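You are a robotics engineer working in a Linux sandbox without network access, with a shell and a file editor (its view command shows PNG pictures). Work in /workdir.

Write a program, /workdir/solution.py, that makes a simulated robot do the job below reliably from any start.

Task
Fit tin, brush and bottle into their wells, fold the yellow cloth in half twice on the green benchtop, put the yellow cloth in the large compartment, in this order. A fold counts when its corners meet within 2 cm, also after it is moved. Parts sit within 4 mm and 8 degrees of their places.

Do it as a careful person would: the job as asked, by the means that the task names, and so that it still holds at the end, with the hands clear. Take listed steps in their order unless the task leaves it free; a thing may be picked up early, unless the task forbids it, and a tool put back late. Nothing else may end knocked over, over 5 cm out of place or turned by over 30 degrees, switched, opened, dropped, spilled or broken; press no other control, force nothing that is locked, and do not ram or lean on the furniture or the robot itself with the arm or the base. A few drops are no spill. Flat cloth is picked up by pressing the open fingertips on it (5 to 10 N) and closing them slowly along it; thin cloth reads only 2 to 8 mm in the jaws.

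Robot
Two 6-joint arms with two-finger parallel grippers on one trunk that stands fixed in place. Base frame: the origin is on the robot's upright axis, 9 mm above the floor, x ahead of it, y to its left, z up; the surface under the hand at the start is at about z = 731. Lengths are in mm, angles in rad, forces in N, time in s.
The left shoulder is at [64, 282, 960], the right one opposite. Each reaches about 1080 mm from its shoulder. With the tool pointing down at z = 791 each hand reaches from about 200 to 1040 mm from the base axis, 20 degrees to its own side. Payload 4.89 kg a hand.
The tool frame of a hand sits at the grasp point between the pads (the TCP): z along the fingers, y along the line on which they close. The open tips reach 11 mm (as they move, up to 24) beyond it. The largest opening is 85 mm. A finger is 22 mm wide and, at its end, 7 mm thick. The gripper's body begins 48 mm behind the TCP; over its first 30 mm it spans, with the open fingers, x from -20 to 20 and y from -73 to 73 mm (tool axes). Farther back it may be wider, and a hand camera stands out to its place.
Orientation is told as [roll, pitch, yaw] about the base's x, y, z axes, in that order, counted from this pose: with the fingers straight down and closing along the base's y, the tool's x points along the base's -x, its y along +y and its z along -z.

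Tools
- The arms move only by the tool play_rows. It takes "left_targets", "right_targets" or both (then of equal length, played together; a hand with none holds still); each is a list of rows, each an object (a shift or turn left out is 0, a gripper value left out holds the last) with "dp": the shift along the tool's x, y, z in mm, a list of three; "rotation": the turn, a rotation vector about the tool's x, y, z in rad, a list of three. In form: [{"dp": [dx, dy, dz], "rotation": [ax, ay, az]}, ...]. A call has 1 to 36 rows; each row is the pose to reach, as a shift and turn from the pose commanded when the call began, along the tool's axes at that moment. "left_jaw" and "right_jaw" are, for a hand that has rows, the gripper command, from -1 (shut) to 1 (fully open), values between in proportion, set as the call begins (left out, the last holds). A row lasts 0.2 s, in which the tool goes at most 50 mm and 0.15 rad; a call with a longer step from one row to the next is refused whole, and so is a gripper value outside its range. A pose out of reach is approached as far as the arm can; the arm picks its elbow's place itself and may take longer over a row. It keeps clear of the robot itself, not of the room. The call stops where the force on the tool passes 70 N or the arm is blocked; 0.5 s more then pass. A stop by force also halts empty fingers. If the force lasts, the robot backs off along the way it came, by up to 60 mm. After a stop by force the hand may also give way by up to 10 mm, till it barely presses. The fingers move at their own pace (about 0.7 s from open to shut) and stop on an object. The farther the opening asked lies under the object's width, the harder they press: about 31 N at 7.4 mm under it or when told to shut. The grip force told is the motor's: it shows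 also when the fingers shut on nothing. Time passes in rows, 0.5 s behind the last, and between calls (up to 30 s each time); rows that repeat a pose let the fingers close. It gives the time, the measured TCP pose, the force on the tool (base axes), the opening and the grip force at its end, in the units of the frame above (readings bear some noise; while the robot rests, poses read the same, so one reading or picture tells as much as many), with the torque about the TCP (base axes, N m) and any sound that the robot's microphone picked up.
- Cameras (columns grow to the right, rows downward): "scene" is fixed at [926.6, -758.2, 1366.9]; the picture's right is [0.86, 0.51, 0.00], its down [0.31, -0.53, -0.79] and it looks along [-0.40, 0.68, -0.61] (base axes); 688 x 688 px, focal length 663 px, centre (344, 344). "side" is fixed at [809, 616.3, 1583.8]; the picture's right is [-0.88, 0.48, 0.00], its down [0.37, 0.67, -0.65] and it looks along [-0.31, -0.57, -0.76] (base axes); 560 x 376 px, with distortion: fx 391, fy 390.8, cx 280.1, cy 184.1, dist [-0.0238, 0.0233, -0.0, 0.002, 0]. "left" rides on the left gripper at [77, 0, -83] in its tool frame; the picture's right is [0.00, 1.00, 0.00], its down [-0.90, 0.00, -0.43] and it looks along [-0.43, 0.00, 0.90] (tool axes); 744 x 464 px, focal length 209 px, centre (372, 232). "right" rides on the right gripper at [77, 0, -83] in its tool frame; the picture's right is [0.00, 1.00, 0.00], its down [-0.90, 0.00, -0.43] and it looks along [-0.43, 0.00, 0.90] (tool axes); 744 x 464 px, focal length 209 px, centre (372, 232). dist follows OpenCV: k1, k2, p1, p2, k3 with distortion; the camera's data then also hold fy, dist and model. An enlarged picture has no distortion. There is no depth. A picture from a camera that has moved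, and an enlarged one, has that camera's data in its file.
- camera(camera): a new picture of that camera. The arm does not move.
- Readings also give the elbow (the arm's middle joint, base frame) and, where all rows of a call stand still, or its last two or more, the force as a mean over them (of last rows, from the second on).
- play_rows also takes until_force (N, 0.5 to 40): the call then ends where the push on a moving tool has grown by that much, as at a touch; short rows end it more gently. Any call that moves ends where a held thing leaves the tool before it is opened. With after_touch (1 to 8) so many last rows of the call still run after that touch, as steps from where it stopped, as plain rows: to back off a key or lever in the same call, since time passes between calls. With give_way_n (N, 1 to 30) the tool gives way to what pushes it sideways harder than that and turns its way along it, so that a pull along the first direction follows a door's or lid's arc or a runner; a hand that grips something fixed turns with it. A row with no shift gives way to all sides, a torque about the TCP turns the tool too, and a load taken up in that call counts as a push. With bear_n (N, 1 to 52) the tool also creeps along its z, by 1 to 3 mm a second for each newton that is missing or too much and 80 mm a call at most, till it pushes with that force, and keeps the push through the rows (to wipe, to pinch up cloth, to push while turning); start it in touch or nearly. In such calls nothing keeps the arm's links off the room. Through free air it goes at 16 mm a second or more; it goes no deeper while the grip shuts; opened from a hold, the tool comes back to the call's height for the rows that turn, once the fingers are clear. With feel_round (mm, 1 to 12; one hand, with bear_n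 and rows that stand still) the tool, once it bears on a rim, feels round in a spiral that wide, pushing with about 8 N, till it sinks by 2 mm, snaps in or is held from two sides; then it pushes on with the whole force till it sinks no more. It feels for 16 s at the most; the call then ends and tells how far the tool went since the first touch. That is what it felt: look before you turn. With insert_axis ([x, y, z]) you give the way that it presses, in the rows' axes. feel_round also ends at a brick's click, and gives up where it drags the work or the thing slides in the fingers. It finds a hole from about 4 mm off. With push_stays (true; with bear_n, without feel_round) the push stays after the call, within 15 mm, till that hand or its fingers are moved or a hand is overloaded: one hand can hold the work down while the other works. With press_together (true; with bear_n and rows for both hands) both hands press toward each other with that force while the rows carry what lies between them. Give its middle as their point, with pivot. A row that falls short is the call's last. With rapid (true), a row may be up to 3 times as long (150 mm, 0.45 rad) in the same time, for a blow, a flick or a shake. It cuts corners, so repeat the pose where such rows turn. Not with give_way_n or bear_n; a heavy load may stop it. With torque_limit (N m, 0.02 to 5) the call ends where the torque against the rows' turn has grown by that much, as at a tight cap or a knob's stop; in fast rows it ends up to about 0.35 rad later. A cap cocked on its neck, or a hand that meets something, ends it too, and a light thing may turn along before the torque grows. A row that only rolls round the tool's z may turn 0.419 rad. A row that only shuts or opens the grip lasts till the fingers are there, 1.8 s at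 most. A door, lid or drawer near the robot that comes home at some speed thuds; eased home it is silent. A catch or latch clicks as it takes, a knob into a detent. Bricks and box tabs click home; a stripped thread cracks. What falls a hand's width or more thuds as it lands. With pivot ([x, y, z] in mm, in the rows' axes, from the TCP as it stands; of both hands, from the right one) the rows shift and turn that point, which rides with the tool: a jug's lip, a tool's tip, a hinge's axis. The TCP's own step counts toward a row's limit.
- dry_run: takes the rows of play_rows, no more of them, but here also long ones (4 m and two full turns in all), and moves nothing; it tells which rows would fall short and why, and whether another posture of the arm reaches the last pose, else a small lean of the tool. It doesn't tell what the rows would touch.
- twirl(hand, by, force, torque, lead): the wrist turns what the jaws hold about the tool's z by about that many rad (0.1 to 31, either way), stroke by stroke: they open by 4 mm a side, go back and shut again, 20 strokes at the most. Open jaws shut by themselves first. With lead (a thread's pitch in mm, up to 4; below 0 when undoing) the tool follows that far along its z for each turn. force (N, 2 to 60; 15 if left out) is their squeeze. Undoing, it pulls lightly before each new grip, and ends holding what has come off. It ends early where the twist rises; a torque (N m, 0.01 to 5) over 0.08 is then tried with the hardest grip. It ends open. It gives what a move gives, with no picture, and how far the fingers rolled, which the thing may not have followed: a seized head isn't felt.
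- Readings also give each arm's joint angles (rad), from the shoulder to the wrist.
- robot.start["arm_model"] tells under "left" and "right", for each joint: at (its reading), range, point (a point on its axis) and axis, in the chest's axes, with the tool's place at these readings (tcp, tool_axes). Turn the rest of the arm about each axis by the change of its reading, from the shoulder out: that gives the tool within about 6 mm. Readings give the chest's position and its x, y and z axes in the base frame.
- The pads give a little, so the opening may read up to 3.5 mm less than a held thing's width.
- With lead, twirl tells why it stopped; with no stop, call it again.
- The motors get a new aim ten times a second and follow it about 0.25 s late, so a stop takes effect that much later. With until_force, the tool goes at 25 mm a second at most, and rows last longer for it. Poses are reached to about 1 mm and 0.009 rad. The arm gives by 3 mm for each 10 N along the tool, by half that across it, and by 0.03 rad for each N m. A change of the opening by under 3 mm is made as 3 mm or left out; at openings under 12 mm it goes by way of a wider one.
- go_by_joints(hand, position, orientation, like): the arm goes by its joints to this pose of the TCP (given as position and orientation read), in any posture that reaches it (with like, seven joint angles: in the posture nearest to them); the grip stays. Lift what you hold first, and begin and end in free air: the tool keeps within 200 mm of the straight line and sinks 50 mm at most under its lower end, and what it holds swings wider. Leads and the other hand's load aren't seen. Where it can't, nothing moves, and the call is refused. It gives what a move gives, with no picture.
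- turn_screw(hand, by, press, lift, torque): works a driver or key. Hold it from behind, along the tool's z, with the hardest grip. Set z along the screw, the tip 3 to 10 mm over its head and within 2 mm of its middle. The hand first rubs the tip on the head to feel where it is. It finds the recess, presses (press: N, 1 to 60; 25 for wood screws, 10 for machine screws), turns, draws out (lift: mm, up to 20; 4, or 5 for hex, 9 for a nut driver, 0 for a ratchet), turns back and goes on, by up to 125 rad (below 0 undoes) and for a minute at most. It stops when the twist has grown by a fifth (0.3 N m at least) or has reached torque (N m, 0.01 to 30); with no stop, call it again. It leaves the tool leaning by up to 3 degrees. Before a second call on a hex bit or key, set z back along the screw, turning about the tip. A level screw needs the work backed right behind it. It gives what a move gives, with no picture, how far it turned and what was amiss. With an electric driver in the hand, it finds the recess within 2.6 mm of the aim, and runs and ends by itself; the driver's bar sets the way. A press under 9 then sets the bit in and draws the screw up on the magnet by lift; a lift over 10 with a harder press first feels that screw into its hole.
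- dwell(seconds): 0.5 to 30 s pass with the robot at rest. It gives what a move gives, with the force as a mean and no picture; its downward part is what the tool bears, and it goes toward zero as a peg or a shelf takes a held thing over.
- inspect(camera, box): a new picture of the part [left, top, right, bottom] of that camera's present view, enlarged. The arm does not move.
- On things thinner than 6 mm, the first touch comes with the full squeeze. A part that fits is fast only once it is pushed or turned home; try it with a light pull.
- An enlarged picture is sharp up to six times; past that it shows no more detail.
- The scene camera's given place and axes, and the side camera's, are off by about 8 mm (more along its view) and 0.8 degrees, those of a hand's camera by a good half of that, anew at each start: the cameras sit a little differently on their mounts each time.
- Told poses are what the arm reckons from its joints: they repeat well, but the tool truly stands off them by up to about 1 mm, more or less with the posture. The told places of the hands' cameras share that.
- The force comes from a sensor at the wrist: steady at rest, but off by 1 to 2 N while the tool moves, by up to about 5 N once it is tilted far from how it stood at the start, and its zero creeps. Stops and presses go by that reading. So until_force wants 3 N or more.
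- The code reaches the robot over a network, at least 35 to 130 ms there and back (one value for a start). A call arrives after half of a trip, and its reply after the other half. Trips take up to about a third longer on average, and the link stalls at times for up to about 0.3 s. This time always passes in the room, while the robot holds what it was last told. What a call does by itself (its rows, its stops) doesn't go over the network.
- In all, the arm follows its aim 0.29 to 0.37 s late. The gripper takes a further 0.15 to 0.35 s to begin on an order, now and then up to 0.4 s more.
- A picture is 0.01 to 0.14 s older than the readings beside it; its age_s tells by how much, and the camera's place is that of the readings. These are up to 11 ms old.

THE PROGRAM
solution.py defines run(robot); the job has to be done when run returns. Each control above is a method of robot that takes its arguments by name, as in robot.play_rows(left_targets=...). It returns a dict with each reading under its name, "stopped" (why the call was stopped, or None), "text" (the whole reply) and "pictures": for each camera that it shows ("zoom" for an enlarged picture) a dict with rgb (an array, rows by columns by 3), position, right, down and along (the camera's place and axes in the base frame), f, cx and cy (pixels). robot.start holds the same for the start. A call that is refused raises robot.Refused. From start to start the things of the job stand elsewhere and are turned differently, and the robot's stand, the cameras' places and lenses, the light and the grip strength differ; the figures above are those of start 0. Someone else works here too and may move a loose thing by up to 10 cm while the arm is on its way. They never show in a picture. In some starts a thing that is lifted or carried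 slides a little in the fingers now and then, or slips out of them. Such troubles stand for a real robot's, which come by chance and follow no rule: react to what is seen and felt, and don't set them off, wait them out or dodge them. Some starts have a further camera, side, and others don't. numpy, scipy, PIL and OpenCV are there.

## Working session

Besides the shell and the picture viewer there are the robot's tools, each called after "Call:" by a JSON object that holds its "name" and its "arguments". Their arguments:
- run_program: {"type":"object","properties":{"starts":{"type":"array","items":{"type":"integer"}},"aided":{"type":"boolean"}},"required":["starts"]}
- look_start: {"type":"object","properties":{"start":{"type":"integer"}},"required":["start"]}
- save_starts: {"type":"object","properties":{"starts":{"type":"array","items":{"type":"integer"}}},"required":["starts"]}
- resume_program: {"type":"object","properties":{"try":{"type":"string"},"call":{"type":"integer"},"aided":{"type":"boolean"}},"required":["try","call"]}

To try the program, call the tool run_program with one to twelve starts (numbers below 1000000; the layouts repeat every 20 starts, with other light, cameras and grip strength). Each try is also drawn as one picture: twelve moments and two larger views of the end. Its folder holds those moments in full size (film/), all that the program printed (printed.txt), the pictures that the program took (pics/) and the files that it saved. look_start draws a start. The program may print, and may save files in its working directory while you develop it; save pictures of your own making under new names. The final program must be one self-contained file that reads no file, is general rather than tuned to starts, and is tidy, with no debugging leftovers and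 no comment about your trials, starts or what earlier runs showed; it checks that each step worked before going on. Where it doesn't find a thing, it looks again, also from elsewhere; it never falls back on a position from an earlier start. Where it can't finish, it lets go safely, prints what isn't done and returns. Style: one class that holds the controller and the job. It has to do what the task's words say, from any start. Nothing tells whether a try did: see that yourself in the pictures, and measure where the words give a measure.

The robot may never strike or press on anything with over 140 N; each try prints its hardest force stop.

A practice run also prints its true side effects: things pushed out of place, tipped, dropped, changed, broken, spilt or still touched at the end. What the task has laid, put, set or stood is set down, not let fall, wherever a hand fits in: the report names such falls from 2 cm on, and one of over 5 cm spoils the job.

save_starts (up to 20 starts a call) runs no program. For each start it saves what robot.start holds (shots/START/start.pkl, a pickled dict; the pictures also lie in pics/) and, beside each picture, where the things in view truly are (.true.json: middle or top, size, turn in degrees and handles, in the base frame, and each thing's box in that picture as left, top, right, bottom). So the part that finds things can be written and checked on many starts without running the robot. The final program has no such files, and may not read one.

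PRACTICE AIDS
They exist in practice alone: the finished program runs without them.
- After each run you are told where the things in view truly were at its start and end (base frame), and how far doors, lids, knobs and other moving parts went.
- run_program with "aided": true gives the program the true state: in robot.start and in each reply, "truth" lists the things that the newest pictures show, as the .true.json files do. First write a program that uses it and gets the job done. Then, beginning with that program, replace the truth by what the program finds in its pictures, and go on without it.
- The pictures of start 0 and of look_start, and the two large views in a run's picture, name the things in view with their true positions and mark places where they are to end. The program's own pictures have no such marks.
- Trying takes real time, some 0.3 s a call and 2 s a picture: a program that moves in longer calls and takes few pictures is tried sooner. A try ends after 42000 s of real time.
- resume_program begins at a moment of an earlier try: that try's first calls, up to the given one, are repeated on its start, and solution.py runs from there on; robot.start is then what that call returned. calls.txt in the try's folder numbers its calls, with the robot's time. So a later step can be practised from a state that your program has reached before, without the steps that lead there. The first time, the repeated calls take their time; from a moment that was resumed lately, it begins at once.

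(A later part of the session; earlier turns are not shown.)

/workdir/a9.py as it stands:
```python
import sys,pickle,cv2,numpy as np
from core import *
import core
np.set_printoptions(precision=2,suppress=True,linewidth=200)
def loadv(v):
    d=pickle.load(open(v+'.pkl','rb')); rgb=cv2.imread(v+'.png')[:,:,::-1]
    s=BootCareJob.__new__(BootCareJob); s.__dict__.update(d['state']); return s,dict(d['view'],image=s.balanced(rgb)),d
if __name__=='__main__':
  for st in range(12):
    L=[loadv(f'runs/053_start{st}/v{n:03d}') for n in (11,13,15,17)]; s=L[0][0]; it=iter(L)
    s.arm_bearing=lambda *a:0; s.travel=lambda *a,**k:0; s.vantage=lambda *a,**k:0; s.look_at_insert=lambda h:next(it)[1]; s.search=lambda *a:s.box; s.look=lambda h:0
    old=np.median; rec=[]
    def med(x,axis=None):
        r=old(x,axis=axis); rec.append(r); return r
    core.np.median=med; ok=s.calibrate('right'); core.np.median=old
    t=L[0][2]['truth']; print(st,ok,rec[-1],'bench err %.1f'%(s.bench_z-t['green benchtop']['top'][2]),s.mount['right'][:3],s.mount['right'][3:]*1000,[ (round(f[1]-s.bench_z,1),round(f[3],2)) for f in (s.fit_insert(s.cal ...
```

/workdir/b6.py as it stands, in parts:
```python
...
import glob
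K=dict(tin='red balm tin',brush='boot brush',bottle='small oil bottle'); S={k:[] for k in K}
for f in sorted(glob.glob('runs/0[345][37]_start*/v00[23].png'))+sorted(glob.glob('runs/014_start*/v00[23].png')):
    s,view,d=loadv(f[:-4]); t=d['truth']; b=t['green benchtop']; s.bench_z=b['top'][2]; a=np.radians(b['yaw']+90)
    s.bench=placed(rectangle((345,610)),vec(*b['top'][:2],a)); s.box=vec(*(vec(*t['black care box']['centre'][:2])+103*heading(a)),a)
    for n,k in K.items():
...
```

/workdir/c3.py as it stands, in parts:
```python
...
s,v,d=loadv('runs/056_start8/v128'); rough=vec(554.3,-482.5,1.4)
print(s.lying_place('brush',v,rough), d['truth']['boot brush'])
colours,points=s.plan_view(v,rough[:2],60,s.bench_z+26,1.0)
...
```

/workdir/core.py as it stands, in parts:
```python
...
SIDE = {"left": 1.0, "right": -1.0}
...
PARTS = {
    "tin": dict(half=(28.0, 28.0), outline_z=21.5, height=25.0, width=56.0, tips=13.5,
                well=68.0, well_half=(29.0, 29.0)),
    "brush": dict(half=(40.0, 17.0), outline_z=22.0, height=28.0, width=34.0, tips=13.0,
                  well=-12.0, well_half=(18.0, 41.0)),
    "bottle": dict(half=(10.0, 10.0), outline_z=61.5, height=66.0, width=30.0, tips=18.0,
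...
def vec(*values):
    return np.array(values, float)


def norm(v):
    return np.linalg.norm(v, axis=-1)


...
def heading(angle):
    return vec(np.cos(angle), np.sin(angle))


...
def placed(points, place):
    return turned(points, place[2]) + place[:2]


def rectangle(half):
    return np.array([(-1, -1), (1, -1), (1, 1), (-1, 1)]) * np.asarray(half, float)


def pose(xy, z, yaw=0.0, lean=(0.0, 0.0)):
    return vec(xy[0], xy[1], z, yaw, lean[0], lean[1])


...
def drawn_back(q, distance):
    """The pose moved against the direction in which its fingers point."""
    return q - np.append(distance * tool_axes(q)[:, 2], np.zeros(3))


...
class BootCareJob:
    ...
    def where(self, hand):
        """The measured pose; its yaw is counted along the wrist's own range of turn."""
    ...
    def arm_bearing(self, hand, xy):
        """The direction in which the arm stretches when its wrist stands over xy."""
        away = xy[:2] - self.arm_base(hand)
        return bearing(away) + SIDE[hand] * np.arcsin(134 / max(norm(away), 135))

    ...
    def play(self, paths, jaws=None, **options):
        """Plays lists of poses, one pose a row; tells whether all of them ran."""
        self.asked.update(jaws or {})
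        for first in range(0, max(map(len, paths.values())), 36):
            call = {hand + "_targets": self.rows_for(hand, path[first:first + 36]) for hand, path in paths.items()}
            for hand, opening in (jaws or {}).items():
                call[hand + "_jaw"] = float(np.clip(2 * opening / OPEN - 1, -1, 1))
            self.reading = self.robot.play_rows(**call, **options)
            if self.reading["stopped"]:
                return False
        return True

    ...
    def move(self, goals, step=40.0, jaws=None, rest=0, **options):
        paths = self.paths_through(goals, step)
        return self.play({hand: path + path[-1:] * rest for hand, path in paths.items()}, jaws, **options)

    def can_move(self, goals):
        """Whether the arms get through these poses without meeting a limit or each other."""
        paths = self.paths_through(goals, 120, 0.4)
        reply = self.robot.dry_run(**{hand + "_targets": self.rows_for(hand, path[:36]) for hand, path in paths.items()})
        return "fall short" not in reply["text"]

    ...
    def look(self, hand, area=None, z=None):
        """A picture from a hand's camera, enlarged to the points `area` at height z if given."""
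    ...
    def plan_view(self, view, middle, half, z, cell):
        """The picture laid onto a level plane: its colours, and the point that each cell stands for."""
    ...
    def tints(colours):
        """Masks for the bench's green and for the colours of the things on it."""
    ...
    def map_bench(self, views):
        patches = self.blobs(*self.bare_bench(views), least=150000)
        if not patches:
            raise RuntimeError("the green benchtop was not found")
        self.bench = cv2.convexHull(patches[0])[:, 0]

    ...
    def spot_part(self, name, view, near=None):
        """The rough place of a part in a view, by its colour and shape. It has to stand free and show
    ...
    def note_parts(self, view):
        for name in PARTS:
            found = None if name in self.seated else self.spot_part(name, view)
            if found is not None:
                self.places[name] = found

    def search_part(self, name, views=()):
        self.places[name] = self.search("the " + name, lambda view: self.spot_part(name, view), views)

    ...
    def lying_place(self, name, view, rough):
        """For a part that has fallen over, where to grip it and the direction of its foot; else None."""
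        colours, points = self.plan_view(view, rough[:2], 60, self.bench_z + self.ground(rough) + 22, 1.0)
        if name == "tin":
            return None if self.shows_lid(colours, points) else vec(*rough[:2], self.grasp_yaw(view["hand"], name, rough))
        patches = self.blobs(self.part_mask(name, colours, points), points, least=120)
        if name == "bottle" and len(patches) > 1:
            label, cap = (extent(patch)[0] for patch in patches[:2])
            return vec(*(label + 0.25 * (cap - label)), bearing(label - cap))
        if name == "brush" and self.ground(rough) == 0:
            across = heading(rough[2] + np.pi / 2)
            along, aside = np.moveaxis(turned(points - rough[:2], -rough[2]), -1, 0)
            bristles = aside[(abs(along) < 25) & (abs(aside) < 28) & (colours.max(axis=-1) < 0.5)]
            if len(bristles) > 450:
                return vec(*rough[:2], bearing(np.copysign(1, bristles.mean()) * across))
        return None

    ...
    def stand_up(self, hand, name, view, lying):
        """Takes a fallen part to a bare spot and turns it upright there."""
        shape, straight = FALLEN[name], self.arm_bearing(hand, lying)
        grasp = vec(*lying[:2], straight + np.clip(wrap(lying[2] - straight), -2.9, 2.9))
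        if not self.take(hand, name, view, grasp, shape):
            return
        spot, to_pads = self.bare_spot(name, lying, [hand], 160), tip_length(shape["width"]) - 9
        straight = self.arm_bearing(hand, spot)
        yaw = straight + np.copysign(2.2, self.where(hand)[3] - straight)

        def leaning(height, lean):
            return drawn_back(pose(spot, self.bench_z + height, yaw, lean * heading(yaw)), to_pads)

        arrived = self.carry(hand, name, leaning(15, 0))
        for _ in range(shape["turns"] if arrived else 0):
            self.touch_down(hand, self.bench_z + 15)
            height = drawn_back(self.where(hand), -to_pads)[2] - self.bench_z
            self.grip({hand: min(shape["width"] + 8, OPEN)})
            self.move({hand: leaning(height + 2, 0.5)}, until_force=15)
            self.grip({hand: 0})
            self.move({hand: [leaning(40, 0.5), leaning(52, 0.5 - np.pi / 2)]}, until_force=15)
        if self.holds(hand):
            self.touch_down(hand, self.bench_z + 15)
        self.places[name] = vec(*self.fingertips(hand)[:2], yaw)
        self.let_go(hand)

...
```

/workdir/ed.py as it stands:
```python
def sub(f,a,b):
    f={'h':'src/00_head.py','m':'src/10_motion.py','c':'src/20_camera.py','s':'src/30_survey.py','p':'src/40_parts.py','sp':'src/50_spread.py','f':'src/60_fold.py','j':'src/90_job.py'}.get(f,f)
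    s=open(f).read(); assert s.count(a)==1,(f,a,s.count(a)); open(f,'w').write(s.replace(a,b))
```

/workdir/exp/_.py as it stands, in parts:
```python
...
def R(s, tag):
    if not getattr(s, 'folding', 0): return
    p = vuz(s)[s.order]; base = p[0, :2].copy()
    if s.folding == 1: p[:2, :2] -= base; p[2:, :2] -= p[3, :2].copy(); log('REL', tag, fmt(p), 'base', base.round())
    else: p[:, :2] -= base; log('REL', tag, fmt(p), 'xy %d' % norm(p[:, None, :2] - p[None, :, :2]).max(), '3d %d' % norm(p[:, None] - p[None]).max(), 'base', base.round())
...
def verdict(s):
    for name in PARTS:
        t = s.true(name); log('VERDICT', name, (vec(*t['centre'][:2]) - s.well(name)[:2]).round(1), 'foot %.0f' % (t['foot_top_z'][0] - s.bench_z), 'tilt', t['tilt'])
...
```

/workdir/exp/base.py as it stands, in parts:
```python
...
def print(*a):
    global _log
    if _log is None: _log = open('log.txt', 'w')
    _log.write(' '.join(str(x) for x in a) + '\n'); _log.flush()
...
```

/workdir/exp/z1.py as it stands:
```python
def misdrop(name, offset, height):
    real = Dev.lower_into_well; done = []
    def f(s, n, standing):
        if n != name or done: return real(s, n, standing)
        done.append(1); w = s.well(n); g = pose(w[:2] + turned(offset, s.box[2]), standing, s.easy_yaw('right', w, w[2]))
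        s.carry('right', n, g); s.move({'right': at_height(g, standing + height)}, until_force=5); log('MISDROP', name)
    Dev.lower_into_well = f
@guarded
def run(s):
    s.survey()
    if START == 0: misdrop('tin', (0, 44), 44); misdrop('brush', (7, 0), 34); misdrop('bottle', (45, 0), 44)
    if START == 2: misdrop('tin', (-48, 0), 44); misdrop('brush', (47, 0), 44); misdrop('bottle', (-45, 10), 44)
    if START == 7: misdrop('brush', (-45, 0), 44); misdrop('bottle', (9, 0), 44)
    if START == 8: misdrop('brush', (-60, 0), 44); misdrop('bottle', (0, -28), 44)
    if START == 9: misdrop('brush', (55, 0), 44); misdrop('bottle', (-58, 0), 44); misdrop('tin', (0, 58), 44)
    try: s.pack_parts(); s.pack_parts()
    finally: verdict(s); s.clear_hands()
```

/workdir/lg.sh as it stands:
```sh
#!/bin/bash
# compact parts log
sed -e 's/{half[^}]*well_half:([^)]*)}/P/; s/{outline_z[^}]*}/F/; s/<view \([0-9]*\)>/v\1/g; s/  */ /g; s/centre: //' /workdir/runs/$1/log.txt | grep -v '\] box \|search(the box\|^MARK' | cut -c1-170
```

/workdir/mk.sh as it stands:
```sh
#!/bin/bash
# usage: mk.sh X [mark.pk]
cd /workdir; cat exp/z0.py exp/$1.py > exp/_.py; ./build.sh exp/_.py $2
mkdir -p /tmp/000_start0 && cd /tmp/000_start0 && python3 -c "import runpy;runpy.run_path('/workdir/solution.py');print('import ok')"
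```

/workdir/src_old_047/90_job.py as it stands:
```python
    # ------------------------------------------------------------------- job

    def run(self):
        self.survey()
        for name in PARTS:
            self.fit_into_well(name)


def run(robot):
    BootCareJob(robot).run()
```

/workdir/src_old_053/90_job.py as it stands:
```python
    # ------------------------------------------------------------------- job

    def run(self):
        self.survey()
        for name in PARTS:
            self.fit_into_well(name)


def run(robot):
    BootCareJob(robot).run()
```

View /workdir/view/m.jpg

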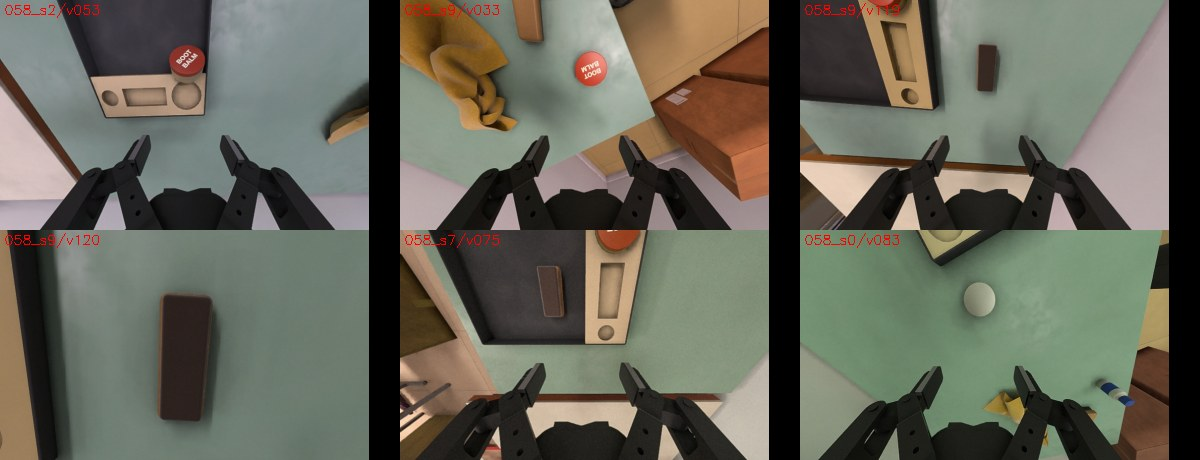

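```bash
cd /workdir && cat > c2.py <<'E'
from a9 import *
for f,p in (('058_start9/v119',(778,-524)),('058_start9/v120',(778,-524)),('058_start9/v123',(778,-524)),('058_start7/v075',(571,-312)),('058_start0/v083',(778,-164))):
    s,v,d=loadv(f'runs/{f}')
    c,pts=s.plan_view(v,vec(*p),40,s.bench_z+24,4.0); t=s.tints(c)
    print(f); print(np.int32(t['redness']*100)[:,10]); print(np.int32(-t['yellowness']*100)[:,10]); print(np.int32(c.max(-1)*100)[:,10])
E
python3 c2.py
```

```text
058_start9/v119
[ 1  1  2  2  2  3 15 34 35 34 35 35 36 35 22  3  0  1  0  0  0]
[ 1  1  1  1  1  1 -4 -8 -4 -4 -3 -4 -4 -4 -4 -1  0  0  0  0  0]
[102 100  97  95  92  86  84  58  43  43  43  43  43  43  48  47  69  84  88  92  95]
058_start9/v120
[ 1  1  1  2  2  2 13 33 34 35 35 35 35 35 22  2  0  0  0  0  0]
[ 1  1  1  1  1  1 -2 -2 -1  0  0  0 -1  0 -3 -1  0  0  0  0  0]
[103  99  97  95  93  88  85  55  42  42  42  42  42  42  47  47  72  84  89  93  95]
058_start9/v123
[ 0  0  0  1 29 40 30 28 33 32 32 31 31 29 13  1  0  0  0  0  0]
[  0   0   0  -1 -25 -29  -7   1   0   0   1   1   1   1   1   0   0   0   0   0   0]
[91 86 79 69 69 91 56 40 41 42 43 42 42 42 53 66 70 73 76 79 83]
058_start7/v075
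[16 16 16 17 17 18 24 34 34 35 35 36 36 32 42 40 20 15 17 17 18]
[ 14  14  15  15  14  15   8   3   4   5   4   4   4   1 -12 -10  12  14  14  15  14]
[52 53 52 54 51 51 71 60 60 61 61 61 60 57 66 46 24 35 40 41 42]
058_start0/v083
[ 2  2  3  9 18 18 18 18 18 18 18 19 19 19 19 19 18  8  2  2  1]
[3 2 2 4 8 7 7 7 6 6 5 5 5 4 4 3 3 1 1 1 0]
[101  97  94 107 151 145 140 135 131 126 122 118 112 107 103 100  95  69  66  74  80]
```

```bash
cd /workdir && python3 - <<'E'
from ed import sub
sub('c','red=warm & (a > 0.33)','red=warm & (a > 0.45)')
sub('c','(green > 0.05)','(green > -0.3)')
sub('p','''    def note_parts(self, view):
        for name in PARTS:
            found = None if name in self.seated else self.spot_part(name, view)
            if found is not None:
                self.places[name] = found

''','')
sub('p','''            view = self.look(hand)
            self.note_parts(view)
            self.places[name] = self.spot_part(name, view, rough)
''','''            self.places[name] = self.spot_part(name, self.look(hand), rough)
''')
sub('p','self.search_part(name, [view])','self.search_part(name)')
E
cat src/*.py > core.py; cat > c5.py <<'E'
from a9 import *
import glob
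for f,n,p in (('058_start0/v085','tin',(778,-164)),('058_start0/v071','tin',(778,-164)),('058_start7/v075','brush',(600,-300)),('058_start9/v119','brush',(770,-520))):
    s,v,d=loadv(f'runs/{f}'); print(f,s.spot_part(n,v,vec(*p,0)),s.spot_part(n,v))
K=dict(tin='red balm tin',brush='boot brush',bottle='small oil bottle'); A=[]
for f in sorted(glob.glob('runs/0[345][37]_start*/v002.png'))+sorted(glob.glob('runs/05[568]_start*/v028.png')):
    s,view,d=loadv(f[:-4]); t=d['truth']; b=t['green benchtop']; s.bench_z=b['top'][2]; a=np.radians(b['yaw']+90)
    s.bench=placed(rectangle((345,610)),vec(*b['top'][:2],a)); s.box=vec(*(vec(*t['black care box']['centre'][:2])+103*heading(a)),a)
    for n,k in K.items():
        p=s.spot_part(n,view); e=None if p is None else norm(p[:2]-t[k]['centre'][:2])
        if e is None or e>25: print(f[5:-4].replace('start',''),n[:3],None if e is None else round(e), end=' | ')
        elif n=='tin': A.append(np.percentile(s.tints(s.plan_view(view,p[:2],18,s.bench_z+22,2.0)[0])['redness'],65))
print(np.sort(A)[:8])
E
python3 c5.py
```

```text
058_start0/v085 [ 778. -162.    0.] None
058_start0/v071 [ 778. -162.    0.] None
058_start7/v075 [ 576.   -312.      1.75] [ 574.   -312.      1.75]
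058_start9/v119 [ 778.   -524.      1.57] [ 778.   -524.      1.57]
043_17/v002 bru None | 056_19/v028 tin None | 056_3/v028 bot None | 056_7/v028 tin None | [0.67 0.69 0.69 0.69 0.71 0.73 0.74 0.74]
```

```bash
cd /workdir && python3 - <<'E'
from ed import sub
sub('p','''            bristles = aside[(abs(along) < 25) & (abs(aside) < 28) & (colours.max(axis=-1) < 0.5)]
            if len(bristles) > 450:''','''            brown = self.tints(colours)["warm"] & (colours.max(axis=-1) < 0.7)
            bristles = aside[brown & (abs(along) < 25) & (abs(aside) < 28)]
            if len(bristles) > 350:''')
s=open('exp/z1.py').read(); a=s.index('    try: s.pack_parts')
open('exp/z2.py','w').write(s[:s.index('@guarded')]+'''@guarded
def run(s):
    if START == 0: misdrop('tin', (0, 44), 44); misdrop('brush', (7, 0), 34)
    if START == 9: misdrop('brush', (55, 0), 44)
    try: s.run()
    finally: verdict(s); R(s, 'final')
''')
E
./mk.sh z2; python3 names.py core.py
```

```text
import ok
undefined attrs []
unused methods ['__init__', 'run']
undefined names ['trouble']
unused top ['run']
```

Call:
{"name": "run_program", "arguments": {"starts": [0,9], "aided": true}}

```text
start 0: the program ran to its end; ended at 1068 s after 453 calls; force stops 0; side effects: none; picture: runs/059_start0/film.png
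truly, at the start (base frame, mm): red balm tin middle [557.0, 405.0, 743.0], turned 30.0 degrees; boot brush middle [581.0, 296.0, 745.0], turned 75.0 degrees; small oil bottle middle [532.0, 163.0, 764.0], turned -27.0 degrees; yellow cloth middle [764.0, 230.0, 752.0], its own corners [[713.0, 371.0, 736.0], [737.0, 219.0, 731.0], [889.0, 146.0, 731.0], [675.0, 188.0, 731.0]], 28% lying open; green benchtop top [816.0, -4.0, 731.0], turned -86.0 degrees; large compartment top [644.0, -351.0, 735.0], turned -86.0 degrees; black care box middle [684.0, -348.0, 746.0], turned -86.0 degrees
truly, at the end (base frame, mm): red balm tin middle [782.0, -273.0, 761.0], turned -150.0 degrees; boot brush middle [787.0, -353.0, 763.0], turned -86.0 degrees; small oil bottle middle [792.0, -422.0, 782.0], turned -154.0 degrees; yellow cloth middle [635.0, -359.0, 739.0], its own corners [[559.0, -285.0, 738.0], [564.0, -284.0, 742.0], [562.0, -281.0, 744.0], [565.0, -290.0, 752.0]], 26% lying open; green benchtop top [816.0, -4.0, 731.0], turned -86.0 degrees; large compartment top [644.0, -351.0, 735.0], turned -86.0 degrees

start 9: the program ran to its end; ended at 275 s after 101 calls; force stops 0; side effects: none; picture: runs/059_start9/film.png
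truly, at the start (base frame, mm): red balm tin middle [491.0, 303.0, 749.0], turned -18.0 degrees; boot brush middle [509.0, 181.0, 751.0], turned -135.0 degrees; small oil bottle middle [426.0, -58.0, 770.0], turned -17.0 degrees; yellow cloth middle [691.0, 160.0, 757.0], its own corners [[706.0, 282.0, 738.0], [652.0, 162.0, 743.0], [747.0, 19.0, 738.0], [602.0, 196.0, 738.0]], 30% lying open; green benchtop top [727.0, -160.0, 737.0], turned -96.0 degrees; large compartment top [501.0, -475.0, 741.0], turned -96.0 degrees; black care box middle [541.0, -478.0, 752.0], turned -96.0 degrees
truly, at the end (base frame, mm): red balm tin middle [649.0, -419.0, 767.0], turned -164.0 degrees; boot brush middle [738.0, -227.0, 754.0], turned -139.0 degrees; small oil bottle middle [426.0, -58.0, 770.0], turned -17.0 degrees; yellow cloth middle [691.0, 160.0, 757.0], its own corners [[706.0, 282.0, 738.0], [652.0, 162.0, 743.0], [747.0, 19.0, 738.0], [602.0, 196.0, 738.0]], 30% lying open; green benchtop top [727.0, -160.0, 737.0], turned -96.0 degrees; large compartment top [501.0, -475.0, 741.0], turned -96.0 degrees; black care box middle [541.0, -478.0, 752.0], turned -96.0 degrees
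Stopped, as row 1 steps farther than a row can; nothing moved. Not done: fitting the brush into its well, fitting the bottle into its well, folding the cloth twice, putting it into the large compartment.
Refused: row 1 steps farther than a row can; nothing moved
```

```bash
cd /workdir && ./lg.sh 059_start9 | sed -n '/MISDROP/,$p' | grep -v '^ *[~^]\|fit dz' | cut -c1-150 | head -32; echo;  ./lg.sh 059_start0 | grep 'MISDROP\|LYING\|stand_up\|nudge\|-> False' | cut -c1-130; sed -n '/MARK parts/,$p' runs/059_start0/log.txt | grep -v 'fit_part\|fit dz' | cut -c1-190
```

```text
MISDROP brush
[80 223s] locate(brush) -> right {[739, -508, 751], yaw: 97, tilt: 180}
[81 223s] fit_part(brush, v81, [ 737.8 -506.1 1.75], 0.00) -> None {[739, -508, 751], yaw: 97, tilt: 180}
LYING [ 737.8 -506.1 0.17] {[739, -508, 751], yaw: 97, tilt: 180}
 [86 234s] take(right, brush, v81, [ 737.8 -506.1 0.17], F) -> True {[738, -506, 751], yaw: 97, tilt: 180}
 [87 252s] carry(right, brush, [ 735. -225. 754.7 2.29 -0. 0. ]) -> True {[736, -225, 770], yaw: -141, tilt: 180}
 TEXT 95 ["right hand(row 4: the arm would meet the robot's body; short by 9.0 mm and 0.0 rad)"]
[95 271s] stand_up(right, brush, v81, [ 737.8 -506.1 0.17]) -> None {[738, -227, 754], yaw: -139, tilt: 90}
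 TEXT 96 ["right hand(row 1: the arm would meet the robot's body; short by 40.0 mm and 0.0 rad)"]
 TEXT 98 ["right hand(row 1: the arm would meet the robot's body; short by 42.0 mm and 0.0 rad)"]
 TEXT 99 ["right hand(row 1: the arm would meet the robot's body; short by 42.0 mm and 0.0 rad)"]
VERDICT tin [0.8 7.4] foot 19 tilt 0
VERDICT brush [ 97.3 279.1] foot 1 tilt 90
VERDICT bottle [-208.3 516.8] foot 1 tilt 0
Traceback (most recent call last):
 File "solution.py", line 1524, in run
 try: f(s)
 File "solution.py", line 1621, in run
 try: s.run()
 File "solution.py", line 1449, in run
 self.clear_hands()
 File "solution.py", line 1435, in clear_hands
 self.withdraw(hand)
 File "solution.py", line 317, in withdraw
 self.move(ways, step=48)
 File "solution.py", line 252, in move
 return self.play({hand: path + path[-1:] * rest for hand, path in paths.items()}, jaws, **options)
 File "solution.py", line 234, in play
 self.reading = self.robot.play_rows(**call, **options)
 File "solution.py", line 1478, in call
 r = getattr(s.robot, name)(**kw); s.n += 1; s.note(r)

MISDROP tin
LYING [ 775.2 -160.5 1.22] {[775, -161, 743], yaw: 93, tilt: 180}
[91 217s] stand_up(right, tin, v70, [ 775.2 -160.5 1.22]) -> None {[712, -79, 743], yaw: -46, tilt: 0}
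MISDROP brush
[155 370s] sits_in_well(brush) -> False {[790, -353, 767], yaw: -87, tilt: 24}
MARK parts call 223
SEE [227 538s] (-77 381 5) (-63 228 0) (83 145 0) (-127 201 0) open 0.28 quad [119. 332. 320.  48.] stray 58 
  pinch ['l3:2'] [2.3]
  trail
SEE [243 575s] (-218 201 0) (-88 165 0) (24 -27 0) (-255 -81 0) open 0.62 quad [302. 282. 120. 333.] stray 26 [26.  6. 13.  8.]
  pinch ['l2:2', 'r3:38'] [2.3, 2.3]
  lay_out True 251.0
SEE [259 629s] (18 -132 0) (8 167 10) (-295 174 8) (-282 -114 22) open 0.95 quad [293. 312. 311. 311.] stray 16 [10.  3.  7.  2.]
  pinch ['l1:4', 'r2:0'] [2.3, 1.6]
  lay_out True 278.0
SEE [275 677s] (6 213 0) (-295 187 10) (-302 -105 7) (-5 -90 20) open 0.98 quad [316. 312. 308. 314.] stray 20 [ 2. 10.  3. 20.]
  iron
  iron
SEE [304 737s] (4 215 0) (-299 198 8) (-305 -102 7) (1 -96 10) open 1.0 quad [313. 312. 313. 315.] stray 18 [ 1.  3.  3. 18.]
  pinch ['l0:2', 'r3:2'] [1.6, 2.3]
  lay_out True 279.0
SEE [320 785s] (-295 192 12) (-1 177 1) (5 -122 0) (-299 -105 10) open 0.99 quad [315. 314. 308. 313.] stray 19 [12.  2. 19.  4.]
  iron
  iron
SEE [349 844s] (-296 193 11) (11 188 0) (3 -125 0) (-305 -111 9) open 1.0 quad [314. 317. 312. 312.] stray 7 [3. 2. 7. 4.]
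MARK flat0 call 349
plan ((left, right), (0.00, 0.00))
WIDTHS [2.9, 2.0]
REL pinch (0 0 11) (280 -13 1) (278 -10 1) (0 0 9) base [-297.  194.]
  shift left [-1.2  3.3] true [ 0.1 -5. ] moved [-1.   0.1]
  shift right [3.7 0.7] true [3.6 3.1] moved [0. 0.]
REL down (0 0 11) (30 -1 9) (32 -6 10) (0 0 11) base [-297.  193.]
REL released (0 0 7) (14 -3 19) (-6 5 18) (0 0 4) base [-300.  193.]
  iron
REL fold1 (0 0 6) (7 2 15) (-6 5 14) (0 0 4) base [-308.  195.]
SEE [381 912s] (-308 195 6) (-301 196 15) (-319 -107 14) (-314 -112 4) open 0.52 quad [158. 320. 152. 314.] stray 6 [4. 6. 3. 2.]
JUDGE excess -5 short 7
MARK once0 call 381
plan ((left, right), (0.32, 0.08))
WIDTHS [2.9, 2.3]
REL pinch (0 0 6) (8 0 15) (-14 -281 15) (3 -282 1) xy 282 3d 282 base [-305.  198.]
WIDTHS [2.3]
REL pinch (0 0 6) (8 0 15) (-11 -276 16) (7 -276 1) xy 277 3d 277 base [-305.  198.]
WIDTHS [2.9]
REL pinch (0 0 5) (8 -1 16) (-11 -271 17) (7 -271 2) xy 271 3d 271 base [-305.  198.]
  shift left [2.5 0.4] true [-147.6   -2. ] moved [4.1 1.7]
  shift right [-2.7  2.1] true [ 4.7 -2. ] moved [4.1 1.7]
REL down (0 0 0) (3 2 9) (-4 -26 30) (15 -27 15) xy 31 3d 39 base [-306.  198.]
REL released (0 0 4) (2 4 5) (-4 6 6) (1 -2 18) xy 9 3d 15 base [-306.  198.]
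  iron
REL fold2 (0 0 4) (3 4 4) (-2 6 6) (1 1 15) xy 6 3d 11 base [-303.  205.]
SEE [429 1010s] (-303 205 4) (-300 208 4) (-305 211 6) (-302 206 15) open 0.26 quad [163. 161. 156. 160.] stray 4 [2. 2. 4. 1.]
JUDGE excess -9 short 6
[432 1020s] box [ 787.3  -341.68    0.07] err [ 0.5 -0.4]
MARK twice0 call 432
WIDTHS [2.0]
REL pinch (0 0 3) (3 3 4) (-2 6 6) (1 -1 15) xy 7 3d 12 base [-299.  204.]
REL stowed (0 0 7) (5 1 11) (3 4 13) (6 -5 21) xy 9 3d 16 base [-276. -262.]
[443 1054s] box [ 787.3  -341.61    0.07] err [ 0.5 -0.3]
SEE [446 1056s] (-276 -262 7) (-271 -262 11) (-273 -259 13) (-270 -268 21) open 0.26 quad [160. 163. 163. 164.] stray 5 [2. 3. 5. 3.]
JUDGE excess -2 short 12
STOW True [446 1056s]
MARK boxed0 call 446
[448 1061s] sits_in_well(tin) -> True {centre: [782, -273, 761], yaw: -150, tilt: 0}
[450 1063s] sits_in_well(brush) -> True {centre: [787, -353, 763], yaw: -86, tilt: 0}
[452 1065s] sits_in_well(bottle) -> True {centre: [792, -422, 782], yaw: -154, tilt: 0}
VERDICT tin [-0.9  0.8] foot 18 tilt 0
VERDICT brush [-1.1  0.6] foot 18 tilt 0
VERDICT bottle [-0.6  0.4] foot 18 tilt 0
REL final (0 0 7) (5 1 11) (3 4 13) (6 -5 21) xy 9 3d 16 base [-276. -262.]
END 1067.9 real 1655.1627514362335 cpu 10.244323588
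```

```bash
cd /workdir && grep -h 'TEXT' runs/0{43,47,53,56,58,59}_start*/log.txt | sed 's/TEXT [0-9]*//; s/row [0-9]*//; s/short by.*//' | cut -c1-100 | sort | uniq -c | sort -rn | head; grep -l 'TEXT.*short' runs/0{43,47,53,56,58,59}_start*/log.txt | tr '\n' ' '
python3 - <<'E'
from ed import sub
sub('m','''        for first in range(0, max(map(len, paths.values())), 36):''','''        for first in range(0, max(max(map(len, paths.values())) - 1, 1), 35):''')
sub('m','''            self.reading = self.robot.play_rows(**call, **options)
''','''            try:
                self.reading = self.robot.play_rows(**call, **options)
            except self.robot.Refused:  # the arm fell short of the rows before these
                return False
''')
sub('p','''        straight = self.arm_bearing(hand, spot)
        yaw = straight + np.copysign(2.2, self.where(hand)[3] - straight)

        def leaning(height, lean):
            return drawn_back(pose(spot, self.bench_z + height, yaw, lean * heading(yaw)), to_pads)

''','''
        def leaning(height, lean):
            return drawn_back(pose(spot, self.bench_z + height, yaw, lean * heading(yaw)), to_pads)

        for yaw in self.arm_bearing(hand, spot) + SIDE[hand] * vec(2.2, 2.7, -2.8, -2.4, 1.7):
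            turn = [leaning(40, 0.5), leaning(52, 0.5 - np.pi / 2)]
            down = leaning(12, 0.45 - np.pi / 2)
            if self.can_move({hand: [leaning(60, 0)] + turn + [down, drawn_back(down, 70), leaning(130, 0)]}):
                break
''')
sub('p','self.move({hand: [leaning(40, 0.5), leaning(52, 0.5 - np.pi / 2)]}, until_force=15)','self.move({hand: turn}, until_force=15)')
s=open('exp/z2.py').read()
open('exp/z2.py','w').write(s[:s.index('@guarded')]+'''@guarded
def run(s):
    if START == 29: misdrop('brush', (55, 0), 44)
    try: s.run()
    finally: verdict(s); R(s, 'final')
''')
E
./mk.sh z2; python3 names.py core.py
```

```text
      4     ["right hand(: the arm would meet the robot's body; 
      3     ['right hand(: the arm would meet the other arm; 
      2     ["left hand (: the arm would meet the robot's body; 
      1     ['right hand(: joint 3 at its end (1 is at the shoulder); 
      1     ['left hand (: the arm would meet the other arm; 
      1     ['left hand (: joint 6 at its end (1 is at the shoulder); 
      1     ['left hand (: joint 3 at its end (1 is at the shoulder); 
      1     ["left hand (: the arm can't take that pose from this posture; 
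runs/043_start3/log.txt runs/043_start7/log.txt runs/043_start8/log.txt runs/053_start0/log.txt runs/053_start5/log.txt runs/053_start6/log.txt runs/053_start7/log.txt runs/059_start9/log.txt import ok
undefined attrs []
unused methods ['__init__', 'run']
undefined names ['trouble']
unused top ['run']
```

Call:
{"name": "run_program", "arguments": {"starts": [21,22,23,24,25,26,27,28,29,30,31,33], "aided": true}}

```text
start 21: the program ran to its end; ended at 6691 s after 2762 calls; force stops 0; side effects: none; picture: runs/060_start21/film.png
truly, at the start (base frame, mm): red balm tin middle [582.0, 324.0, 751.0], turned -137.0 degrees; boot brush middle [585.0, -10.0, 752.0], turned 22.0 degrees; small oil bottle middle [558.0, 186.0, 771.0], turned -73.0 degrees; yellow cloth middle [742.0, 256.0, 756.0], its own corners [[762.0, 377.0, 739.0], [712.0, 272.0, 739.0], [797.0, 130.0, 739.0], [655.0, 283.0, 739.0]], 29% lying open; green benchtop top [836.0, -50.0, 738.0], turned -84.0 degrees; large compartment top [674.0, -403.0, 742.0], turned -84.0 degrees; black care box middle [714.0, -399.0, 753.0], turned -84.0 degrees
truly, at the end (base frame, mm): red balm tin middle [810.0, -322.0, 769.0], turned 124.0 degrees; boot brush middle [818.0, -400.0, 770.0], turned -84.0 degrees; small oil bottle middle [825.0, -469.0, 789.0], turned 161.0 degrees; yellow cloth middle [666.0, 94.0, 751.0], its own corners [[620.0, 200.0, 746.0], [722.0, 9.0, 751.0], [539.0, 88.0, 739.0], [652.0, 157.0, 744.0]], 31% lying open; green benchtop top [836.0, -50.0, 738.0], turned -84.0 degrees; large compartment top [674.0, -403.0, 742.0], turned -84.0 degrees
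Stopped, as the cloth's corners would not meet. Not done: folding the cloth twice, putting it into the large compartment.

start 22: the program ran to its end; ended at 5513 s after 2171 calls; force stops 0; side effects: none; picture: runs/060_start22/film.png
truly, at the start (base frame, mm): red balm tin middle [628.0, 229.0, 752.0], turned -89.0 degrees; boot brush middle [532.0, -122.0, 753.0], turned -160.0 degrees; small oil bottle middle [511.0, -32.0, 772.0], turned 55.0 degrees; yellow cloth middle [776.0, -64.0, 760.0], its own corners [[734.0, 43.0, 740.0], [759.0, -67.0, 740.0], [892.0, -172.0, 740.0], [702.0, -55.0, 742.0]], 27% lying open; green benchtop top [758.0, -275.0, 739.0], turned -103.0 degrees; large compartment top [494.0, -558.0, 743.0], turned -103.0 degrees; black care box middle [533.0, -567.0, 754.0], turned -103.0 degrees
truly, at the end (base frame, mm): red balm tin middle [648.0, -524.0, 770.0], turned 129.0 degrees; boot brush middle [631.0, -603.0, 771.0], turned 78.0 degrees; small oil bottle middle [616.0, -669.0, 790.0], turned -76.0 degrees; yellow cloth middle [492.0, -569.0, 749.0], its own corners [[434.0, -478.0, 744.0], [432.0, -482.0, 745.0], [435.0, -477.0, 747.0], [432.0, -498.0, 759.0]], 24% lying open; green benchtop top [758.0, -275.0, 739.0], turned -103.0 degrees; large compartment top [494.0, -558.0, 743.0], turned -103.0 degrees; black care box middle [533.0, -567.0, 754.0], turned -103.0 degrees

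start 23: the program ran to its end; ended at 767 s after 324 calls; force stops 0; side effects: none; picture: runs/060_start23/film.png
truly, at the start (base frame, mm): red balm tin middle [546.0, 24.0, 762.0], turned 173.0 degrees; boot brush middle [417.0, 266.0, 764.0], turned 143.0 degrees; small oil bottle middle [392.0, 361.0, 783.0], turned -53.0 degrees; yellow cloth middle [626.0, 223.0, 769.0], its own corners [[606.0, 377.0, 754.0], [635.0, 222.0, 751.0], [730.0, 125.0, 751.0], [541.0, 222.0, 753.0]], 29% lying open; green benchtop top [684.0, -5.0, 750.0], turned -85.0 degrees; large compartment top [521.0, -357.0, 754.0], turned -85.0 degrees; black care box middle [561.0, -353.0, 765.0], turned -85.0 degrees
truly, at the end (base frame, mm): red balm tin middle [657.0, -276.0, 780.0], turned 40.0 degrees; boot brush middle [665.0, -355.0, 782.0], turned 96.0 degrees; small oil bottle middle [671.0, -423.0, 801.0], turned 164.0 degrees; yellow cloth middle [520.0, -369.0, 759.0], its own corners [[435.0, -302.0, 755.0], [437.0, -308.0, 768.0], [437.0, -299.0, 763.0], [439.0, -303.0, 757.0]], 26% lying open; green benchtop top [684.0, -5.0, 750.0], turned -85.0 degrees; large compartment top [522.0, -357.0, 754.0], turned -85.0 degrees

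start 24: the program ran to its end; ended at 1145 s after 490 calls; force stops 0; side effects: none; picture: runs/060_start24/film.png
truly, at the start (base frame, mm): red balm tin middle [556.0, 440.0, 747.0], turned -161.0 degrees; boot brush middle [556.0, 287.0, 749.0], turned -55.0 degrees; small oil bottle middle [489.0, 173.0, 768.0], turned 25.0 degrees; yellow cloth middle [721.0, 323.0, 760.0], its own corners [[708.0, 441.0, 735.0], [710.0, 316.0, 735.0], [813.0, 251.0, 739.0], [683.0, 329.0, 739.0]], 18% lying open; green benchtop top [815.0, 97.0, 735.0], turned -83.0 degrees; large compartment top [663.0, -260.0, 739.0], turned -83.0 degrees; black care box middle [703.0, -255.0, 750.0], turned -83.0 degrees
truly, at the end (base frame, mm): red balm tin middle [797.0, -174.0, 765.0], turned -99.0 degrees; boot brush middle [806.0, -251.0, 767.0], turned 96.0 degrees; small oil bottle middle [814.0, -321.0, 786.0], turned 173.0 degrees; yellow cloth middle [657.0, -260.0, 744.0], its own corners [[578.0, -195.0, 749.0], [579.0, -193.0, 749.0], [575.0, -195.0, 754.0], [573.0, -191.0, 751.0]], 25% lying open; green benchtop top [815.0, 97.0, 735.0], turned -83.0 degrees; large compartment top [663.0, -260.0, 739.0], turned -83.0 degrees

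start 25: the program ran to its end; ended at 248 s after 99 calls; force stops 0; side effects: none; picture: runs/060_start25/film.png
truly, at the start (base frame, mm): red balm tin middle [408.0, 463.0, 745.0], turned -81.0 degrees; boot brush middle [518.0, 260.0, 746.0], turned 65.0 degrees; small oil bottle middle [447.0, 398.0, 765.0], turned -127.0 degrees; yellow cloth middle [661.0, 397.0, 750.0], its own corners [[655.0, 551.0, 733.0], [651.0, 394.0, 733.0], [760.0, 289.0, 733.0], [572.0, 398.0, 737.0]], 31% lying open; green benchtop top [769.0, 146.0, 732.0], turned -78.0 degrees; large compartment top [650.0, -222.0, 736.0], turned -78.0 degrees; black care box middle [689.0, -214.0, 747.0], turned -78.0 degrees
truly, at the end (base frame, mm): red balm tin middle [774.0, -125.0, 763.0], turned -15.0 degrees; boot brush middle [518.0, 260.0, 746.0], turned 65.0 degrees; small oil bottle middle [447.0, 398.0, 765.0], turned -127.0 degrees; yellow cloth middle [661.0, 397.0, 750.0], its own corners [[655.0, 551.0, 733.0], [651.0, 394.0, 733.0], [760.0, 289.0, 733.0], [572.0, 398.0, 737.0]], 31% lying open; green benchtop top [769.0, 146.0, 732.0], turned -78.0 degrees; large compartment top [650.0, -222.0, 736.0], turned -78.0 degrees
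Stopped, as the brush could not be located. Not done: fitting the brush into its well, fitting the bottle into its well, folding the cloth twice, putting it into the large compartment.

start 26: the program ran to its end; ended at 7151 s after 3022 calls; force stops 0; side effects: none; picture: runs/060_start26/film.png
truly, at the start (base frame, mm): red balm tin middle [578.0, 585.0, 743.0], turned 2.0 degrees; boot brush middle [542.0, 415.0, 745.0], turned -42.0 degrees; small oil bottle middle [530.0, 292.0, 764.0], turned -160.0 degrees; yellow cloth middle [711.0, 398.0, 749.0], its own corners [[642.0, 492.0, 732.0], [693.0, 392.0, 732.0], [860.0, 345.0, 732.0], [628.0, 364.0, 732.0]], 30% lying open; green benchtop top [827.0, 205.0, 731.0], turned -77.0 degrees; large compartment top [712.0, -165.0, 735.0], turned -77.0 degrees; black care box middle [751.0, -156.0, 746.0], turned -77.0 degrees
truly, at the end (base frame, mm): red balm tin middle [836.0, -67.0, 761.0], turned 70.0 degrees; boot brush middle [855.0, -145.0, 763.0], turned -77.0 degrees; small oil bottle middle [870.0, -212.0, 782.0], turned 75.0 degrees; yellow cloth middle [703.0, -172.0, 740.0], its own corners [[612.0, -125.0, 741.0], [628.0, -116.0, 751.0], [613.0, -122.0, 756.0], [608.0, -127.0, 736.0]], 26% lying open; green benchtop top [827.0, 205.0, 731.0], turned -77.0 degrees; large compartment top [712.0, -165.0, 735.0], turned -77.0 degrees

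start 27: the program ran to its end; ended at 666 s after 271 calls; force stops 0; side effects: none; picture: runs/060_start27/film.png
truly, at the start (base frame, mm): red balm tin middle [418.0, 394.0, 745.0], turned -27.0 degrees; boot brush middle [400.0, 174.0, 746.0], turned -174.0 degrees; small oil bottle middle [362.0, 95.0, 765.0], turned -62.0 degrees; yellow cloth middle [579.0, 266.0, 754.0], its own corners [[534.0, 379.0, 734.0], [537.0, 259.0, 733.0], [706.0, 198.0, 733.0], [491.0, 245.0, 734.0]], 28% lying open; green benchtop top [666.0, 54.0, 732.0], turned -81.0 degrees; large compartment top [526.0, -307.0, 736.0], turned -81.0 degrees; black care box middle [565.0, -301.0, 747.0], turned -81.0 degrees
truly, at the end (base frame, mm): red balm tin middle [657.0, -218.0, 763.0], turned -166.0 degrees; boot brush middle [670.0, -297.0, 764.0], turned 99.0 degrees; small oil bottle middle [679.0, -365.0, 783.0], turned 169.0 degrees; yellow cloth middle [523.0, -310.0, 742.0], its own corners [[436.0, -260.0, 740.0], [437.0, -258.0, 739.0], [432.0, -253.0, 747.0], [434.0, -258.0, 740.0]], 26% lying open; green benchtop top [666.0, 54.0, 732.0], turned -81.0 degrees; large compartment top [526.0, -307.0, 736.0], turned -81.0 degrees

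start 28: the program ran to its end; ended at 5060 s after 2140 calls; force stops 0; side effects: none; picture: runs/060_start28/film.png
truly, at the start (base frame, mm): red balm tin middle [549.0, 269.0, 748.0], turned 10.0 degrees; boot brush middle [524.0, 158.0, 750.0], turned -5.0 degrees; small oil bottle middle [576.0, -37.0, 769.0], turned -52.0 degrees; yellow cloth middle [734.0, 54.0, 755.0], its own corners [[790.0, 194.0, 737.0], [728.0, 49.0, 737.0], [802.0, -88.0, 737.0], [638.0, 93.0, 737.0]], 32% lying open; green benchtop top [739.0, -167.0, 736.0], turned -102.0 degrees; large compartment top [479.0, -454.0, 740.0], turned -102.0 degrees; black care box middle [518.0, -463.0, 751.0], turned -102.0 degrees
truly, at the end (base frame, mm): red balm tin middle [632.0, -417.0, 766.0], turned -137.0 degrees; boot brush middle [617.0, -497.0, 768.0], turned -102.0 degrees; small oil bottle middle [602.0, -564.0, 787.0], turned -178.0 degrees; yellow cloth middle [471.0, -456.0, 746.0], its own corners [[420.0, -361.0, 742.0], [420.0, -365.0, 744.0], [422.0, -357.0, 746.0], [424.0, -377.0, 761.0]], 25% lying open; green benchtop top [739.0, -167.0, 736.0], turned -102.0 degrees; large compartment top [479.0, -454.0, 740.0], turned -102.0 degrees; black care box middle [518.0, -463.0, 751.0], turned -102.0 degrees

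start 29: the program ran to its end; ended at 917 s after 357 calls; force stops 0; side effects: none; picture: runs/060_start29/film.png
truly, at the start (base frame, mm): red balm tin middle [491.0, 303.0, 749.0], turned -18.0 degrees; boot brush middle [509.0, 181.0, 751.0], turned -135.0 degrees; small oil bottle middle [426.0, -58.0, 770.0], turned -17.0 degrees; yellow cloth middle [691.0, 160.0, 757.0], its own corners [[706.0, 282.0, 738.0], [652.0, 162.0, 743.0], [747.0, 19.0, 738.0], [602.0, 196.0, 738.0]], 30% lying open; green benchtop top [727.0, -160.0, 737.0], turned -96.0 degrees; large compartment top [501.0, -475.0, 741.0], turned -96.0 degrees; black care box middle [541.0, -478.0, 752.0], turned -96.0 degrees
truly, at the end (base frame, mm): red balm tin middle [650.0, -420.0, 767.0], turned -164.0 degrees; boot brush middle [642.0, -500.0, 769.0], turned -96.0 degrees; small oil bottle middle [635.0, -570.0, 788.0], turned -142.0 degrees; yellow cloth middle [494.0, -472.0, 745.0], its own corners [[427.0, -391.0, 742.0], [430.0, -389.0, 743.0], [436.0, -384.0, 743.0], [437.0, -392.0, 752.0]], 26% lying open; green benchtop top [727.0, -160.0, 737.0], turned -96.0 degrees; large compartment top [501.0, -474.0, 741.0], turned -96.0 degrees; black care box middle [541.0, -478.0, 752.0], turned -96.0 degrees

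start 30: the program ran to its end; ended at 4080 s after 1729 calls; force stops 0; side effects: none; picture: runs/060_start30/film.png
truly, at the start (base frame, mm): red balm tin middle [568.0, 313.0, 757.0], turned -148.0 degrees; boot brush middle [477.0, 149.0, 758.0], turned -110.0 degrees; small oil bottle middle [481.0, -33.0, 777.0], turned -100.0 degrees; yellow cloth middle [687.0, 252.0, 764.0], its own corners [[662.0, 369.0, 745.0], [666.0, 253.0, 745.0], [794.0, 146.0, 745.0], [590.0, 246.0, 745.0]], 29% lying open; green benchtop top [740.0, -72.0, 744.0], turned -92.0 degrees; large compartment top [536.0, -401.0, 748.0], turned -92.0 degrees; black care box middle [576.0, -402.0, 759.0], turned -92.0 degrees
truly, at the end (base frame, mm): red balm tin middle [682.0, -310.0, 775.0], turned 35.0 degrees; boot brush middle [652.0, -384.0, 776.0], turned 68.0 degrees; small oil bottle middle [626.0, -449.0, 795.0], turned -175.0 degrees; yellow cloth middle [524.0, -320.0, 756.0], its own corners [[488.0, -213.0, 749.0], [504.0, -221.0, 751.0], [491.0, -222.0, 760.0], [496.0, -231.0, 761.0]], 25% lying open; green benchtop top [740.0, -72.0, 744.0], turned -92.0 degrees; large compartment top [524.0, -320.0, 748.0], turned -112.0 degrees

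start 31: the program ran to its end; ended at 2486 s after 1052 calls; force stops 0; side effects: none; picture: runs/060_start31/film.png
truly, at the start (base frame, mm): red balm tin middle [584.0, 553.0, 749.0], turned 93.0 degrees; boot brush middle [572.0, 142.0, 750.0], turned 104.0 degrees; small oil bottle middle [523.0, 289.0, 769.0], turned 174.0 degrees; yellow cloth middle [732.0, 376.0, 761.0], its own corners [[670.0, 472.0, 737.0], [728.0, 362.0, 737.0], [844.0, 292.0, 742.0], [680.0, 380.0, 748.0]], 19% lying open; green benchtop top [807.0, 65.0, 736.0], turned -85.0 degrees; large compartment top [640.0, -285.0, 740.0], turned -85.0 degrees; black care box middle [680.0, -281.0, 751.0], turned -85.0 degrees
truly, at the end (base frame, mm): red balm tin middle [778.0, -205.0, 767.0], turned 154.0 degrees; boot brush middle [784.0, -284.0, 768.0], turned -85.0 degrees; small oil bottle middle [789.0, -353.0, 787.0], turned 105.0 degrees; yellow cloth middle [637.0, -294.0, 745.0], its own corners [[556.0, -226.0, 746.0], [554.0, -231.0, 746.0], [551.0, -235.0, 755.0], [555.0, -229.0, 748.0]], 26% lying open; green benchtop top [807.0, 65.0, 736.0], turned -85.0 degrees; large compartment top [640.0, -285.0, 740.0], turned -85.0 degrees

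start 33: the program ran to its end; ended at 1900 s after 778 calls; force stops 0; side effects: none; picture: runs/060_start33/film.png
truly, at the start (base frame, mm): red balm tin middle [787.0, 208.0, 742.0], turned 52.0 degrees; boot brush middle [692.0, 174.0, 744.0], turned 65.0 degrees; small oil bottle middle [543.0, -7.0, 763.0], turned -143.0 degrees; yellow cloth middle [833.0, 38.0, 753.0], its own corners [[860.0, 159.0, 731.0], [820.0, 34.0, 731.0], [858.0, -128.0, 731.0], [802.0, 70.0, 739.0]], 23% lying open; green benchtop top [806.0, -258.0, 730.0], turned -104.0 degrees; large compartment top [534.0, -534.0, 734.0], turned -104.0 degrees; black care box middle [573.0, -544.0, 745.0], turned -104.0 degrees
truly, at the end (base frame, mm): red balm tin middle [691.0, -503.0, 760.0], turned -72.0 degrees; boot brush middle [670.0, -580.0, 762.0], turned -105.0 degrees; small oil bottle middle [652.0, -648.0, 781.0], turned 84.0 degrees; yellow cloth middle [532.0, -539.0, 739.0], its own corners [[481.0, -453.0, 744.0], [471.0, -451.0, 743.0], [476.0, -446.0, 742.0], [481.0, -449.0, 742.0]], 26% lying open; green benchtop top [806.0, -258.0, 730.0], turned -104.0 degrees; large compartment top [534.0, -534.0, 734.0], turned -104.0 degrees; black care box middle [573.0, -544.0, 745.0], turned -104.0 degrees
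```

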